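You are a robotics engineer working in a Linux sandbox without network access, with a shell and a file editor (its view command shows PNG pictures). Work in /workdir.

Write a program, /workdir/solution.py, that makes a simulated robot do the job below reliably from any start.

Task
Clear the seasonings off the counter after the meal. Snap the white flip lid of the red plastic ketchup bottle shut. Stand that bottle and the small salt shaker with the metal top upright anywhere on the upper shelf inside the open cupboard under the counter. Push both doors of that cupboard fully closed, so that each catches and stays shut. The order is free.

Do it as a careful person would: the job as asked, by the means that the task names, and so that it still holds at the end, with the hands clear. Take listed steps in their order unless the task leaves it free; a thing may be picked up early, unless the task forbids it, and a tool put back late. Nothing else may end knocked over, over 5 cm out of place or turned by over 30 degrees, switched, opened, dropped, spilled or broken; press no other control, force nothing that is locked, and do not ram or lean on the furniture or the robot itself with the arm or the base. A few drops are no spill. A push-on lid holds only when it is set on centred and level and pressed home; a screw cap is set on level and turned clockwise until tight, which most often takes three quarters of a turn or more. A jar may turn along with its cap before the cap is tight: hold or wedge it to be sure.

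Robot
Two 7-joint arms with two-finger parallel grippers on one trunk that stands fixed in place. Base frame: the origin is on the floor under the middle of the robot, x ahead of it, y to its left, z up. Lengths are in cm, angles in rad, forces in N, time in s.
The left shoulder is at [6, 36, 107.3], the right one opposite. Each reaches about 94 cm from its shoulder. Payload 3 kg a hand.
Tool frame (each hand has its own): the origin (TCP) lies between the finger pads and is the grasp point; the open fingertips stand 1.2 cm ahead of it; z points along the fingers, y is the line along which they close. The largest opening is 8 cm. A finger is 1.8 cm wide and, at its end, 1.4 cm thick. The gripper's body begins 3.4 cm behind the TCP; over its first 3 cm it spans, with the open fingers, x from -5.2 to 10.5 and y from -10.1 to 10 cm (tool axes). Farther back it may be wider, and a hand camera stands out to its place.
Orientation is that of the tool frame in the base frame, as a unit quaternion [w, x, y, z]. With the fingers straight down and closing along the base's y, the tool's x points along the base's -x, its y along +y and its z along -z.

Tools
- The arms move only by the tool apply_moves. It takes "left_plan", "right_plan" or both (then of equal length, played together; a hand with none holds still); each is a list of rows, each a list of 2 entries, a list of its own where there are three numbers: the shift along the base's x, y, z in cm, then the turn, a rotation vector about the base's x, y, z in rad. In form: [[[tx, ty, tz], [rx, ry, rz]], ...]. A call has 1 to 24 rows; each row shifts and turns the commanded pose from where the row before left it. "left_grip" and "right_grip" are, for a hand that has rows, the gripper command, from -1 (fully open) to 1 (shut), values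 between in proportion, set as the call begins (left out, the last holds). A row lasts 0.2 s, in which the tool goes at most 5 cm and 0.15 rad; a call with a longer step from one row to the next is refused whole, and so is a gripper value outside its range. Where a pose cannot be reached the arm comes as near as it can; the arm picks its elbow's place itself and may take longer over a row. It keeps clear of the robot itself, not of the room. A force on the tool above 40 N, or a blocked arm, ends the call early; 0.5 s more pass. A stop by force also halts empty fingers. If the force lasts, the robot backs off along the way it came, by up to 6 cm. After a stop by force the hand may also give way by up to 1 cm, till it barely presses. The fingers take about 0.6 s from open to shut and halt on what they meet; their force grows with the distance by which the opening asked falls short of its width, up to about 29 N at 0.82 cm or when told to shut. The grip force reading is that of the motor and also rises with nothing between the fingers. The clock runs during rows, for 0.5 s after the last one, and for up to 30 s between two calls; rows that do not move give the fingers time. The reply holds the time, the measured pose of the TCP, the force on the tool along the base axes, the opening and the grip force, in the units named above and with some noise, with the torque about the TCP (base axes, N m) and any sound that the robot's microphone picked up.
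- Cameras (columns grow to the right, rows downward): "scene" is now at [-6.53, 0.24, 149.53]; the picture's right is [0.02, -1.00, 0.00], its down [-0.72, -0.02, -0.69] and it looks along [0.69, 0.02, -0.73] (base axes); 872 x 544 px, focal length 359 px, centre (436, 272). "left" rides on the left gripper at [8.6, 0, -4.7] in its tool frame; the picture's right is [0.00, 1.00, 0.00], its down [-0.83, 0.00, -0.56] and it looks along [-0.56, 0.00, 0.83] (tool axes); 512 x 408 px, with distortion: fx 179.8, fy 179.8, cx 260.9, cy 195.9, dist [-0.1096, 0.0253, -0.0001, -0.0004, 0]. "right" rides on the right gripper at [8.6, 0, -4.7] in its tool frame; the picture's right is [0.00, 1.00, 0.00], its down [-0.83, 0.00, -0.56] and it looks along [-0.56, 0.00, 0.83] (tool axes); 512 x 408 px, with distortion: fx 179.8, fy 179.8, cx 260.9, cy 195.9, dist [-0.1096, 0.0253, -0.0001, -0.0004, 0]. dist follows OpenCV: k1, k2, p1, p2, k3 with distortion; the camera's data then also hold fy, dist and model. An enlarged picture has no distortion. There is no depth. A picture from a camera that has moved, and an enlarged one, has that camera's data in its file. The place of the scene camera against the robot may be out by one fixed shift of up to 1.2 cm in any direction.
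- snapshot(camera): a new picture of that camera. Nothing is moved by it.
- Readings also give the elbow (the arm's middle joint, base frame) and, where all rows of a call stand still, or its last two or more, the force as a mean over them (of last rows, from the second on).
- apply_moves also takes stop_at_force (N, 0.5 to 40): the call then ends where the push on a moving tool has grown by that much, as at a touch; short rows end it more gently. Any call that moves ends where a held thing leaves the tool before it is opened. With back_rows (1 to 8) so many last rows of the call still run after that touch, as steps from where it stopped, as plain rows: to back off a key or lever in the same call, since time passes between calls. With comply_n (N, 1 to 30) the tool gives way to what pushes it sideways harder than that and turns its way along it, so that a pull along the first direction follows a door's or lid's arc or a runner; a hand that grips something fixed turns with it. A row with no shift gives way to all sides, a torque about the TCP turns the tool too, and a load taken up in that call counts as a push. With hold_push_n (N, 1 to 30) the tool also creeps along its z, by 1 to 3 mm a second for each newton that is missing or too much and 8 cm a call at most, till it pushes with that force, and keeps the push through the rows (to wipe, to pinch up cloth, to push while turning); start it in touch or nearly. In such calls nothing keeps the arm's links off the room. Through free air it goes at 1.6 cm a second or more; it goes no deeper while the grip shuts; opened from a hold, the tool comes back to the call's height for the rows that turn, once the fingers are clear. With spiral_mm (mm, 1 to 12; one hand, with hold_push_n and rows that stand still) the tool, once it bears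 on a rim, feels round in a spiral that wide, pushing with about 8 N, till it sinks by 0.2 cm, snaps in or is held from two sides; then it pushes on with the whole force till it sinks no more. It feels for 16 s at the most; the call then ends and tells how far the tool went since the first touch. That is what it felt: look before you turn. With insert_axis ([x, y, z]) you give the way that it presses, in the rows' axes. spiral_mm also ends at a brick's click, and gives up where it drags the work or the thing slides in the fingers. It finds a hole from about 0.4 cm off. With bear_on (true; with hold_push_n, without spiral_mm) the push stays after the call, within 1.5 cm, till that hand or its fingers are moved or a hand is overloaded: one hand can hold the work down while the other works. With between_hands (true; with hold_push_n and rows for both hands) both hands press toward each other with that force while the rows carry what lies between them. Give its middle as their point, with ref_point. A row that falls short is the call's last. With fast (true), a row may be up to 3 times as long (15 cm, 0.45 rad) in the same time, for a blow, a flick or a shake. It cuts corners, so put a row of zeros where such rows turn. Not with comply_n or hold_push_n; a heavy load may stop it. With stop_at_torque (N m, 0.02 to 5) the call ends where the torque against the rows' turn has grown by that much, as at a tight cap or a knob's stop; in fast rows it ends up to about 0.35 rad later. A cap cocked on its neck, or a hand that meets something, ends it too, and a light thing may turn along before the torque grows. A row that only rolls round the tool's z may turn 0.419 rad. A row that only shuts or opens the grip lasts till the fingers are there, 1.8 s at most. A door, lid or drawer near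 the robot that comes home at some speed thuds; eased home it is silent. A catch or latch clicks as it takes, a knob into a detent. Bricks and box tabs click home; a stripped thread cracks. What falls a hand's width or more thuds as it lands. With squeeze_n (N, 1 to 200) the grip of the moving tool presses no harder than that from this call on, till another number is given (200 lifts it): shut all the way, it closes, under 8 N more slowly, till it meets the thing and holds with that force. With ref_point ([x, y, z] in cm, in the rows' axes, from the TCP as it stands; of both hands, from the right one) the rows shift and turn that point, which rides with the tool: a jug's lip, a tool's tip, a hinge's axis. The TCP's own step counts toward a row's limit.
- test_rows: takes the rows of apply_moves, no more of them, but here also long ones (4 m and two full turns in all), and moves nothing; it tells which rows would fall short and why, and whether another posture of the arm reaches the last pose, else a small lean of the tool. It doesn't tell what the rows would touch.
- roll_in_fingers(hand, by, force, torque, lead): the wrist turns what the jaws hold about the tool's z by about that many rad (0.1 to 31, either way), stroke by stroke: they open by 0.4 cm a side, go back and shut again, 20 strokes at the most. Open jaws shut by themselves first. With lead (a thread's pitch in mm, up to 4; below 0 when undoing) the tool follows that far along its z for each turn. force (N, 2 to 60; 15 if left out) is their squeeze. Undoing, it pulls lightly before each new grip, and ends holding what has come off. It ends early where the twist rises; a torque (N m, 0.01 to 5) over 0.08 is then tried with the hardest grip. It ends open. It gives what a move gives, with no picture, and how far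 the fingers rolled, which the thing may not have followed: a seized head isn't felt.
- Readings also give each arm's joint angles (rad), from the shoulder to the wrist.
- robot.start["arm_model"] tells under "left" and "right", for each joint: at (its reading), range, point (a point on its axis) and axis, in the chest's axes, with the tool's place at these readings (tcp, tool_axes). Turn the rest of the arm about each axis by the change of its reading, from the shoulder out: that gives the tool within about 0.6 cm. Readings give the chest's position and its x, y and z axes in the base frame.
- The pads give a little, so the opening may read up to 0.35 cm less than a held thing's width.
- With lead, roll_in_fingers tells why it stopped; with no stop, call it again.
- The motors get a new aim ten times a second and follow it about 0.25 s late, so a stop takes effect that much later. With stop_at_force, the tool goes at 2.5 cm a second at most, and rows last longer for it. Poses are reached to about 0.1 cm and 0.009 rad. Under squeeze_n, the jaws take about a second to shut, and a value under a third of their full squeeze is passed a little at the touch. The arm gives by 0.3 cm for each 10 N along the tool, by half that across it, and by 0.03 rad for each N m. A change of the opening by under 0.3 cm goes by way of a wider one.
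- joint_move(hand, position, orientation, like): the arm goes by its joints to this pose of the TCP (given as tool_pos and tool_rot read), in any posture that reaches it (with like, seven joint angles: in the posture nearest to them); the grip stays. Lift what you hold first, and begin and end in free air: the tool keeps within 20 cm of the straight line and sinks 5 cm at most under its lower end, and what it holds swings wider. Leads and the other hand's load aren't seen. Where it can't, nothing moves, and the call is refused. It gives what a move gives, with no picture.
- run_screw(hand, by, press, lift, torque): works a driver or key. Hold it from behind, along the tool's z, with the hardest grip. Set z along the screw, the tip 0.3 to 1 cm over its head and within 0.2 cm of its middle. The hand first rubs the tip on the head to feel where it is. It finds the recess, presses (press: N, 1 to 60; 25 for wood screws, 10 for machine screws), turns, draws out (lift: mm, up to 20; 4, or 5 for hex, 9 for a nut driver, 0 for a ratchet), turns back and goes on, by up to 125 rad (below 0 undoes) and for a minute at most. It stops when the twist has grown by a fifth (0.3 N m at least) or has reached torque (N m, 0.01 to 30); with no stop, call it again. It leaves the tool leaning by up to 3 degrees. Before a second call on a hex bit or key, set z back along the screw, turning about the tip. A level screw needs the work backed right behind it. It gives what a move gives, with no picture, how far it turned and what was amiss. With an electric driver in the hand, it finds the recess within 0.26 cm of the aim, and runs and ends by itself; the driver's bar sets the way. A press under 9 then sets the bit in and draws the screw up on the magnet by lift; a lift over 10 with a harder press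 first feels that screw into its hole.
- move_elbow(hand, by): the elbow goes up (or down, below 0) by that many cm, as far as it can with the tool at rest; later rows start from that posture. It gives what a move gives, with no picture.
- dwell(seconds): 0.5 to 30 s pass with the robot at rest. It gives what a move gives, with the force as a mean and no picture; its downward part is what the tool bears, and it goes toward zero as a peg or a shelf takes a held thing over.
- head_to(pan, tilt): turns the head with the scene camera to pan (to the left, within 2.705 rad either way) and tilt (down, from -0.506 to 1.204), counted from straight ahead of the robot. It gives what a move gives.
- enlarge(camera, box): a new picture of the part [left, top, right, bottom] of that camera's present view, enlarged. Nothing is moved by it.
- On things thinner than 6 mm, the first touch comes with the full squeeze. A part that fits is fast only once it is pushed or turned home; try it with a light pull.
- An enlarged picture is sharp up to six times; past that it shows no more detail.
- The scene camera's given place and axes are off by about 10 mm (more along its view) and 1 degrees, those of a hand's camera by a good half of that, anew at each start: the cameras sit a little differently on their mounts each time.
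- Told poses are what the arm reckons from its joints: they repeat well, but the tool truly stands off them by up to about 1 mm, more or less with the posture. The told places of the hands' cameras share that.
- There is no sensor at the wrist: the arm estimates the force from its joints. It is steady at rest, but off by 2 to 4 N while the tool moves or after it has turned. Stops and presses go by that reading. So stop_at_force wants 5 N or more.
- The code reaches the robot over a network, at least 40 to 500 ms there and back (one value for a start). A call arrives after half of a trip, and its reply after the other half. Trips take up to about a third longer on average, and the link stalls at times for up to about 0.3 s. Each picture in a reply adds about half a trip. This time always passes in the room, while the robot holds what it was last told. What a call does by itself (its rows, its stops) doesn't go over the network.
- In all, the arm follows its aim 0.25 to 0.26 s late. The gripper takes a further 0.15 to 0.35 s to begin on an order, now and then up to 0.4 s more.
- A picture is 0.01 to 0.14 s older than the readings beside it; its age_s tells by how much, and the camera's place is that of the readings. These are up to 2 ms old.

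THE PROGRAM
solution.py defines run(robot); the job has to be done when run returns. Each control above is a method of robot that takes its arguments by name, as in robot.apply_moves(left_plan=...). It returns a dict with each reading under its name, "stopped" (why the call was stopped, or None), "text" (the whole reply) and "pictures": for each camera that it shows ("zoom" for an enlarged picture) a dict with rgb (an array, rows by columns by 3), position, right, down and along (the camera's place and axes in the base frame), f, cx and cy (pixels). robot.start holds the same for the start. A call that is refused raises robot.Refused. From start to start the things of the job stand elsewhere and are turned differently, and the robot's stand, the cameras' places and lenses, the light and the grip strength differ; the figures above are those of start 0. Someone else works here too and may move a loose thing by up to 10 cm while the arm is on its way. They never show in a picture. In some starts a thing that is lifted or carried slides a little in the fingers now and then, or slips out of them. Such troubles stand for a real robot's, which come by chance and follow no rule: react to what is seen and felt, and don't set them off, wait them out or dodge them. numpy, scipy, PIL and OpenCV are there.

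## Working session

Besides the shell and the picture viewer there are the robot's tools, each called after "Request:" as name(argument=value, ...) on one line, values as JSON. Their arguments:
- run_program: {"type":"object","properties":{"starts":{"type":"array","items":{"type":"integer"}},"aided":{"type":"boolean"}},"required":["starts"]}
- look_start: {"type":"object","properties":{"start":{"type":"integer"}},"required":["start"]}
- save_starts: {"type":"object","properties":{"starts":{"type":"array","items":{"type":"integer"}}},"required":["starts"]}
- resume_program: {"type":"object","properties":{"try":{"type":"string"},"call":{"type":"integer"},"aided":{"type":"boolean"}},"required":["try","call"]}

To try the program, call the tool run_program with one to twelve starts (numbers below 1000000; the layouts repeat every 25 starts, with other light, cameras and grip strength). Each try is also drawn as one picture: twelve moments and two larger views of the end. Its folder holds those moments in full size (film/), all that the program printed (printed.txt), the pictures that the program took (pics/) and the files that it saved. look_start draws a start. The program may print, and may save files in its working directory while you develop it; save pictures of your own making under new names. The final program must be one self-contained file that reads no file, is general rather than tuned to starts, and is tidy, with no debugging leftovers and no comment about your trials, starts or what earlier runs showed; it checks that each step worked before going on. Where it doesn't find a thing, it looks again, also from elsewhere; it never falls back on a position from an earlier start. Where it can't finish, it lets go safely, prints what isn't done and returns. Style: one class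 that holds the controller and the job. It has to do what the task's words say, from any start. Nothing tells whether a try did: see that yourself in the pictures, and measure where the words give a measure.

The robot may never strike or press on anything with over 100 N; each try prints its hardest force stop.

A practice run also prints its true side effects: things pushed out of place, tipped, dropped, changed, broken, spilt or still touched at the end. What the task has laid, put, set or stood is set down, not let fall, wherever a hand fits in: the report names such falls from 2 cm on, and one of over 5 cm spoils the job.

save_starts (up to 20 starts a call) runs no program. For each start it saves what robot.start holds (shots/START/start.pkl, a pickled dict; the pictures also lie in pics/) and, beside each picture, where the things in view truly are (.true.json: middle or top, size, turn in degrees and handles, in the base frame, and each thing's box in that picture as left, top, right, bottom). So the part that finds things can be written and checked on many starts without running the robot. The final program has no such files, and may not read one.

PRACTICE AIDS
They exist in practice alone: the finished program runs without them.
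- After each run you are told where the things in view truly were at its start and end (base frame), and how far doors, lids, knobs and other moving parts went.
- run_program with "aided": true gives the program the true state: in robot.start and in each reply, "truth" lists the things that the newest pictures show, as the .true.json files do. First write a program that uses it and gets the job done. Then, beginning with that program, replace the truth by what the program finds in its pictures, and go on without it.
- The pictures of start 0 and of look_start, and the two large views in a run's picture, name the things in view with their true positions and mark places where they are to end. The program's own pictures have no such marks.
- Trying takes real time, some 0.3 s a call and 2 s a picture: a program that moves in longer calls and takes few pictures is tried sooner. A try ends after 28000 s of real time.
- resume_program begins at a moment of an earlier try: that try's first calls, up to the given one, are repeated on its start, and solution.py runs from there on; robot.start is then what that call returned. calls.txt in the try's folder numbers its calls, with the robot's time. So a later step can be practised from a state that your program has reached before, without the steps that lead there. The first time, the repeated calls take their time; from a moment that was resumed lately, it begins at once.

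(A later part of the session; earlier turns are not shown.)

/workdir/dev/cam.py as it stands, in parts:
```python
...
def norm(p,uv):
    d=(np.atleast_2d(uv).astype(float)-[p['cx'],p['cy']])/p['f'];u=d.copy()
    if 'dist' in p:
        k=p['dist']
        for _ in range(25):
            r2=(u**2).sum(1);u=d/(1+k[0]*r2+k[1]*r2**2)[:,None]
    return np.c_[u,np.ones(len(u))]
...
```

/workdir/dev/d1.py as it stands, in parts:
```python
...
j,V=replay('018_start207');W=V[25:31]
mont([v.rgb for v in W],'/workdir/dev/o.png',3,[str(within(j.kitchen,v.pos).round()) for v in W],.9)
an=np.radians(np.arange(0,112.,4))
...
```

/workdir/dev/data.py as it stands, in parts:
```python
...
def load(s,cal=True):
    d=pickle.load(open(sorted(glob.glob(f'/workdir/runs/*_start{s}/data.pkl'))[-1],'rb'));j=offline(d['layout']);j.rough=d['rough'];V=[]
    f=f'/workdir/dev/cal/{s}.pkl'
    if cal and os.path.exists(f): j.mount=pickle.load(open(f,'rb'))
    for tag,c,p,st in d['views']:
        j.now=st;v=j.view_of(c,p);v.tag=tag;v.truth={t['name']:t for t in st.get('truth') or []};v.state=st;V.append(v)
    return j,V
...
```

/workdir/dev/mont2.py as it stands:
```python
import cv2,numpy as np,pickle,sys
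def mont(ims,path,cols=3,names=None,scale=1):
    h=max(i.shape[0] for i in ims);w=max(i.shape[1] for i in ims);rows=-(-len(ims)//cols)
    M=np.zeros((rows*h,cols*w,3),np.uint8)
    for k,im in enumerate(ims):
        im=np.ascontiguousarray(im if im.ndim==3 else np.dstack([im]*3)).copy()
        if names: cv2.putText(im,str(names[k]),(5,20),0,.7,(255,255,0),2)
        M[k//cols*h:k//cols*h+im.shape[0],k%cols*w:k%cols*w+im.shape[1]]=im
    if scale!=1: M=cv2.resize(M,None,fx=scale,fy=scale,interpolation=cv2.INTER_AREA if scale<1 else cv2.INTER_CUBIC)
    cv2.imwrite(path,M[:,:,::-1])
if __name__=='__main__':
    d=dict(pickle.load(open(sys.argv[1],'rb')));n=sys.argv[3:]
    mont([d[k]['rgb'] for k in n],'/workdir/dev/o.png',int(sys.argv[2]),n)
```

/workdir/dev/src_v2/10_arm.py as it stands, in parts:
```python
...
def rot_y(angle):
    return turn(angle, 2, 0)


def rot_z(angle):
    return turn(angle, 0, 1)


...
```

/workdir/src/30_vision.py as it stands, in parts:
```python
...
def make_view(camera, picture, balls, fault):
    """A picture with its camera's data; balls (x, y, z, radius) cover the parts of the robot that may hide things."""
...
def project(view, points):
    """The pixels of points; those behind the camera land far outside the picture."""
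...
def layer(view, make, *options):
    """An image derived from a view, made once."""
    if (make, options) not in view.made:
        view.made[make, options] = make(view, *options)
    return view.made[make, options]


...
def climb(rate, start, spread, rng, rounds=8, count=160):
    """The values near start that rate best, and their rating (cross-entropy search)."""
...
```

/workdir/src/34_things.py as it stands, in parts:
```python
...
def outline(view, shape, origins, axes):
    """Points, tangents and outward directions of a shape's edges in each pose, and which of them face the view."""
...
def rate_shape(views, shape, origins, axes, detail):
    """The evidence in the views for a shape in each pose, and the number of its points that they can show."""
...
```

View /workdir/dev/h1.png

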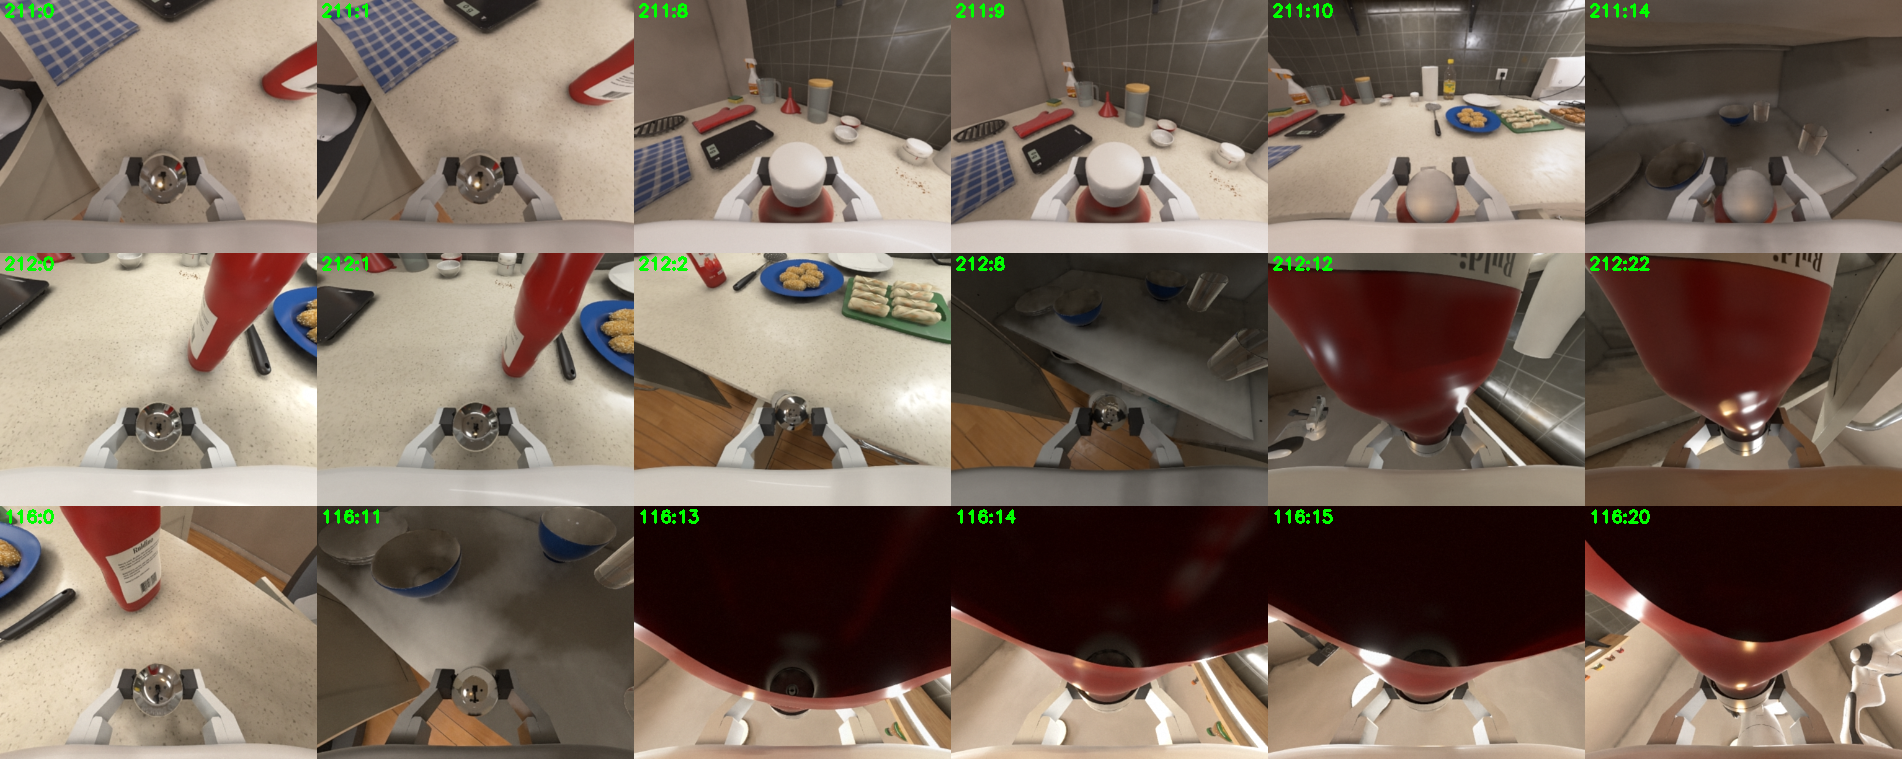

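```bash
cd /workdir && export OMP_NUM_THREADS=1 OPENBLAS_NUM_THREADS=1 && cat > dev/h2.py <<'E'
exec(open('/workdir/dev/sim.py').read())
NAMES={'bottle':'tomato ketchup bottle','shaker':'salt shaker'}
MID={'bottle':9.8,'shaker':4.4}
def cases(pattern):
    out=[]
    for d in sorted(glob.glob('/workdir/runs/'+pattern)):
        D=pickle.load(open(d+'/views.pkl','rb'));ref=None;k=0;lastgap=8
        for what,by,c,p,balls,st in D['views']:
            if c not in HANDS: continue
            gap=st[c+'_finger_gap']
            if not 2<gap<6: ref=None;continue
            T={t['name']:t for t in st['truth']};pos=np.array(st[c+'_tool_pos']);ax=Rotation.from_quat(np.roll(st[c+'_tool_rot'],-1)).as_matrix()
            near=[(np.linalg.norm(np.array(T[v]['centre'])-pos+(THINGS[n].grip_at-MID[n])*UP),n) for n,v in NAMES.items() if v in T]
            if not near: continue
            name=min(near)[1];t=T[NAMES[name]]
            if ref is None: ref=ax.T@rot_z(np.radians(t['yaw']+90))
            out.append(SimpleNamespace(tag=f'{d[-3:]}:{k}',name=name,c=c,p=p,balls=balls,mount=D['mount'][c],pos=pos,ax=ax,ref=ref,t=t,gap=gap));k+=1
    return out
def seat_poses(name,pos,ax,ref,rows):
    axes=ax@rot_y(rows[:,1])@ref
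    forward=ax@np.cross([0,1,0],ref[:,2])
    return pos+rows[:,2:3]*forward-axes[:,:,2]*(THINGS[name].grip_at+rows[:,:1]),axes
def fit_seat(c,view,rng):
    def rate(rows,detail):
        P=seat_poses(c.name,c.pos,c.ax,c.ref,rows)
        return sum(rate_shape([view],sh,*P,detail)[0] for sh in SHAPES[c.name])
    rows=rng.uniform([-.5,-.5,-1.5],[3.2,.5,1.5],(1500,3));rows[0]=0
    r=rate(rows,.12);res=[]
    for start in [rows[0]]+list(rows[np.argsort(-r)[:3]]):
        res.append(climb(lambda x:rate(x,.05),start,[.25,.04,.2],rng,4,60))
    return res[0],max(res[1:],key=lambda x:x[1])
if __name__=='__main__':
    rng=np.random.default_rng(0);ims=[];names=[]
    for c in cases('022_*'):
        v=make_view(c.c,c.p,c.balls,c.mount);(r0,e0),(r1,e1)=fit_seat(c,v,rng)
        best=r0 if e0>e1 else r1
        f,a=seat_poses(c.name,c.pos,c.ax,c.ref,best[None]);cen=f[0]+a[0,:,2]*MID[c.name]
        sl=np.linalg.norm(np.array(c.t['centre'])-c.pos)-(THINGS[c.name].grip_at-MID[c.name])
        print(c.tag,c.name[0],'up' if c.ref[0,2]>0 else 'dn','true %.1f %2d'%(sl,c.t['tilt']),'| near',r0*[1,57.3,1],'%.0f'%e0,'| far',r1*[1,57.3,1],'%.0f'%e1,'| err %.1f tilt %.0f'%(np.linalg.norm(cen-c.t['centre']),np.degrees(np.arccos(min(a[0,2,2],1)))))
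E
python3 dev/h2.py > dev/h2.txt; awk 'NR%3==1' dev/h2.txt | cut -c1-130
```

```text
116:0 s up true -0.1  0 | near [-0.09  5.02  0.03] 9 | far [  3.75 -18.89  -1.3 ] 11 | err 3.6 tilt 19
116:3 s up true -0.0  6 | near [ 0.43  0.93 -0.2 ] 3 | far [ 0.08  5.74 -0.07] 9 | err 0.2 tilt 0
116:6 s up true 0.1  8 | near [-0.51  4.22  0.15] 5 | far [  1.65 -16.19  -0.76] 9 | err 1.5 tilt 18
116:9 s up true 0.6  1 | near [0.51 3.86 0.19] 4 | far [2.85 3.86 0.19] 5 | err 2.2 tilt 4
116:12 s up true 0.6  0 | near [-0.64  3.92  0.31] 5 | far [2.51 3.92 0.31] 8 | err 1.9 tilt 4
116:15 b dn true 2.5  1 | near [ 0.35 -2.41  0.62] 6 | far [ 0.86 10.78  0.93] 8 | err 2.1 tilt 11
116:18 b dn true 2.8  3 | near [ 0.47 -5.61  0.61] 4 | far [ 1.88 -0.23  1.01] 7 | err 0.9 tilt 5
116:21 b dn true 2.8 11 | near [ 0.76 -4.19  0.63] 5 | far [1.44 0.82 0.98] 7 | err 1.3 tilt 10
209:1 s up true -0.0  0 | near [-0.04  5.65  0.05] 10 | far [3.31 5.94 0.12] 13 | err 3.4 tilt 6
209:4 s up true -0.0  1 | near [ 0.29 -3.63 -0.04] 5 | far [ 0.35  6.82 -0.16] 12 | err 0.6 tilt 7
209:7 s up true -0.0  1 | near [-0.04 -3.06 -0.2 ] 3 | far [ 0.27  6.93 -0.11] 10 | err 0.5 tilt 8
209:10 s up true 0.2  2 | near [0.34 5.3  0.19] 8 | far [2.51 5.58 0.14] 10 | err 2.3 tilt 5
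209:13 b dn true 0.1  0 | near [-0.53 -0.13  0.44] 7 | far [-0.95 -0.89  0.41] 8 | err 1.2 tilt 1
209:16 b dn true 0.1  1 | near [-0.38  0.11  0.34] 6 | far [-0.25 -0.3   0.3 ] 6 | err 0.6 tilt 0
209:19 b dn true 0.1  1 | near [-0.38 -2.04 -0.03] 7 | far [ 0.82 -4.01  0.08] 8 | err 1.2 tilt 4
211:1 s up true 0.1  0 | near [-0.3  -1.06  0.4 ] 8 | far [  0.85 -25.16   0.26] 11 | err 1.6 tilt 25
211:4 s up true -0.0  1 | near [-0.04  1.86 -0.04] 11 | far [0.21 3.06 0.07] 11 | err 0.1 tilt 3
211:7 s up true -0.0  0 | near [-0.11  1.59 -0.21] 9 | far [ 3.28 -5.81  1.1 ] 10 | err 3.7 tilt 6
211:10 b up true 2.4 15 | near [0.68 2.05 0.96] 1 | far [ 1.51 -1.52  0.94] 2 | err 2.9 tilt 2
211:13 b up true 2.6 14 | near [ 1.   -7.39  0.87] 1 | far [ 1.69 -3.92  0.83] 2 | err 3.2 tilt 4
211:16 b up true 2.5 15 | near [-0.55 -0.24 -0.15] 0 | far [ 1.67 -8.67  0.62] 3 | err 3.8 tilt 9
212:2 s up true 2.6 22 | near [ 0.4   4.39 -0.39] 3 | far [ 1.92 -3.64 -1.31] 8 | err 1.3 tilt 3
212:5 s up true 2.6 22 | near [-0.09  2.2  -0.32] 2 | far [ 1.82 16.38 -0.45] 11 | err 1.0 tilt 17
212:8 s up true 2.6 25 | near [ 0.28 -3.92 -0.21] 2 | far [ 1.32 -3.66 -1.34] 4 | err 1.5 tilt 3
212:11 s up true 2.6 22 | near [-0.2  -3.33 -0.22] 1 | far [ 3.08 16.58 -0.35] 10 | err 1.2 tilt 17
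212:14 b dn true 0.1  0 | near [-0.17 -0.06  0.29] 9 | far [-0.55  4.33  1.02] 10 | err 0.8 tilt 4
212:17 b dn true 0.1  4 | near [-0.23 -3.8   0.45] 11 | far [-0.23 -3.89  0.44] 11 | err 0.4 tilt 3
212:20 b dn true 0.2  5 | near [ 0.7  -1.64  0.69] 9 | far [-0.04  0.65  0.96] 9 | err 0.2 tilt 1
212:23 b dn true 0.2  2 | near [ 0.1  -3.01  0.01] 9 | far [0.13 2.27 0.7 ] 10 | err 0.2 tilt 2
212:26 b dn true 0.2  2 | near [ 0.08 -2.09  0.05] 9 | far [ 0.03 -2.35  0.07] 9 | err 0.2 tilt 2
214:2 s up true -0.0  1 | near [-0.13 -2.22  0.02] 4 | far [2.31 6.57 0.78] 11 | err 2.3 tilt 7
214:5 s up true 0.1  4 | near [-0.09 -3.22 -0.11] 5 | far [ 0.13 10.46 -0.24] 11 | err 0.6 tilt 9
214:8 s up true 0.0  1 | near [ 0.24 -3.17 -0.  ] 3 | far [2.53 5.46 0.75] 9 | err 2.5 tilt 5
214:11 b dn true -0.0  1 | near [-0.21  2.44  0.31] 9 | far [-0.68  3.6   0.39] 10 | err 0.7 tilt 4
214:14 b dn true 0.1  0 | near [-1.34  5.19  0.57] 8 | far [-0.47  3.75  0.41] 7 | err 1.5 tilt 5
214:17 b dn true 0.1  3 | near [-0.34 -0.42  0.29] 7 | far [-0.24 -5.93 -0.24] 8 | err 0.4 tilt 6
217:2 s up true -0.1  0 | near [ 0.13 -0.27  0.11] 6 | far [ 2.76 10.09  0.19] 12 | err 2.8 tilt 10
217:5 s up true -0.0  0 | near [0.22 0.05 0.14] 4 | far [2.2  6.84 0.86] 8 | err 2.2 tilt 7
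217:8 b dn true 0.0  0 | near [-0.07 -1.55 -0.27] 9 | far [0.71 0.88 0.11] 9 | err 0.7 tilt 1
217:11 b dn true 0.0  0 | near [-0.38 -1.4  -0.18] 9 | far [-0.44 -0.99 -0.14] 9 | err 0.5 tilt 2
217:14 b dn true 0.1  0 | near [0.62 0.7  0.11] 9 | far [ 0.52 -6.04 -0.72] 11 | err 0.5 tilt 6
218:0 s up true 0.0  1 | near [ 0.75  8.02 -0.08] 10 | far [2.65 2.18 0.83] 13 | err 2.7 tilt 2
218:3 s up true 0.0  1 | near [ 0.48 -0.97 -0.02] 4 | far [ 2.47  8.55 -0.06] 12 | err 2.5 tilt 9
218:6 s up true -0.0  3 | near [ 0.35  3.87 -0.14] 2 | far [ 1.74 10.2  -0.11] 9 | err 1.9 tilt 11
218:9 s up true 0.2  0 | near [-0.01 -8.32  0.32] 2 | far [3.13 0.98 1.16] 5 | err 3.1 tilt 1
218:12 b dn true -0.0  0 | near [-0.71 -0.32 -0.28] 3 | far [-1.14 13.31  0.74] 4 | err 1.6 tilt 13
218:15 b dn true 0.1  1 | near [-0.08 -6.29  0.55] 4 | far [ 1.63 -8.35  0.26] 4 | err 2.5 tilt 8
218:18 b dn true 0.0  8 | near [-1.05  3.54  0.65] 5 | far [-1.39  6.    0.92] 6 | err 1.6 tilt 11
218:21 b dn true 0.0  1 | near [ 0.37 -0.18  0.35] 4 | far [-1.06  5.76  0.93] 6 | err 1.2 tilt 6
219:2 b dn true 0.1  1 | near [ 0.09 -0.03  0.06] 7 | far [0.18 2.5  0.43] 8 | err 0.2 tilt 3
219:5 b dn true 0.0  4 | near [-0.17  0.02  0.11] 5 | far [-0.62  4.09  0.6 ] 7 | err 0.7 tilt 7
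219:8 b dn true -0.0  1 | near [0.13 2.59 0.37] 5 | far [ -0.83 -18.68   0.04] 6 | err 2.8 tilt 19
219:11 s up true -0.0  0 | near [-0.11 -6.53  0.1 ] 5 | far [ 2.71 -5.48 -0.82] 12 | err 2.8 tilt 5
219:14 s up true -0.0  0 | near [ 0.28 -0.5  -0.04] 5 | far [ 1.73 -5.3  -0.81] 10 | err 1.8 tilt 5
219:17 s dn true 0.5  1 | near [0.27 0.57 0.16] 14 | far [0.25 0.43 0.12] 14 | err 0.2 tilt 1
219:20 s dn true 0.5  2 | near [ 0.3   0.73 -0.1 ] 12 | far [ 0.28 -0.06  0.44] 13 | err 0.4 tilt 2
219:23 s dn true 0.4  0 | near [0.32 0.49 0.01] 11 | far [0.3  0.12 0.05] 11 | err 0.1 tilt 1
```

```bash
cd /workdir && export OMP_NUM_THREADS=1 OPENBLAS_NUM_THREADS=1 && cat > dev/h3.py <<'E'
src=open('/workdir/dev/h2.py').read();exec(src[:src.index("if __name__")])
def region(c,v):
    f,a=seat_poses(c.name,c.pos,c.ax,c.ref,np.zeros((1,3)))
    m=np.zeros(v.clear.shape,np.uint8)
    for sh in SHAPES[c.name]:
        P,T,O,S=outline(v,sh,f,a)
        for u in project(v,P[S]): cv2.circle(m,tuple(np.clip(u,-999,9999).astype(int)),12,1,-1)
    return m*(v.clear>.5)
def field(v,blur):
    xx,xy,yy=layer(v,slopes,blur).transpose(2,0,1);z=(xx-yy)+2j*xy;s=np.sqrt(np.abs(z))
    return z/(np.abs(z)+.08**2)
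def score(a,b,m):
    a,b=a[m>0],b[m>0];a=a-a.mean();b=b-b.mean()
    return (a*b.conj()).real.sum()/np.sqrt((abs(a)**2).sum()*(abs(b)**2).sum())
ref=None;ims=[];line=''
for c in cases('022_*'):
    v=make_view(c.c,c.p,c.balls,c.mount)
    if ref is None or c.ref is not ref.ref:
        print(line);ref=c;m=region(c,v);F=[field(v,b) for b in (1.,2.)];line=f"{c.tag} {c.name[0]} {'up' if c.ref[0,2]>0 else 'dn'}: "
        im=v.rgb.copy();im[m>0,1]=im[m>0,1]//2+120;ims.append(im);continue
    sl=np.linalg.norm(np.array(c.t['centre'])-c.pos)-(THINGS[c.name].grip_at-MID[c.name])
    line+='%s%.2f '%('*' if sl>1.5 else '+' if sl>.35 else '',score(F[0],field(v,1.),m))
print(line)
mont(ims,'/workdir/dev/o.png',6,scale=.6)
E
python3 dev/h3.py
```

```text
116:0 s up: 0.84 0.37 0.32 0.37 0.31 0.35 +0.21 +0.17 +0.20 +0.16 +0.14 +0.14 
116:13 b dn: *-0.13 *0.05 *0.12 *0.14 *0.12 *0.27 *0.13 *0.01 *-0.03 
209:0 s up: 0.87 0.30 0.38 0.38 0.40 0.43 0.32 0.19 0.19 0.18 
209:11 b dn: 0.80 0.23 0.25 0.29 0.19 0.26 0.23 0.24 0.25 
211:0 s up: 0.90 0.46 0.45 0.51 0.47 0.48 0.44 
211:8 b up: 0.97 *0.04 *0.02 *0.17 *0.03 *-0.01 *0.11 *0.14 
212:0 s up: 0.83 *-0.01 *-0.02 *0.02 *0.00 *0.02 *0.01 *-0.01 *0.04 *-0.02 *-0.02 
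212:12 b dn: 0.88 0.58 0.53 0.20 0.23 0.25 0.10 0.11 0.13 0.14 0.22 0.24 0.18 0.20 
214:0 s up: 0.88 0.38 0.37 0.34 0.31 0.28 0.24 0.27 0.31 
214:10 b dn: 0.91 0.62 0.62 0.56 0.44 0.48 0.49 
217:0 s up: 0.91 0.41 0.41 0.36 0.36 0.47 0.47 
217:8 b dn: 0.91 0.75 0.75 0.77 0.78 0.76 0.78 0.79 
218:0 s up: 0.86 0.44 0.37 0.34 0.34 0.25 0.09 0.09 0.13 
218:10 b dn: 0.75 0.34 0.18 0.27 0.28 0.26 0.28 0.27 0.25 0.30 0.25 
219:0 b dn: 0.81 0.71 0.64 0.68 0.77 0.75 0.71 0.67 
219:9 s up: 0.90 0.52 0.52 0.51 0.51 
219:15 s dn: 0.51 +0.13 +0.10 +0.09 +0.07 +0.10 +0.14 +0.13 
```

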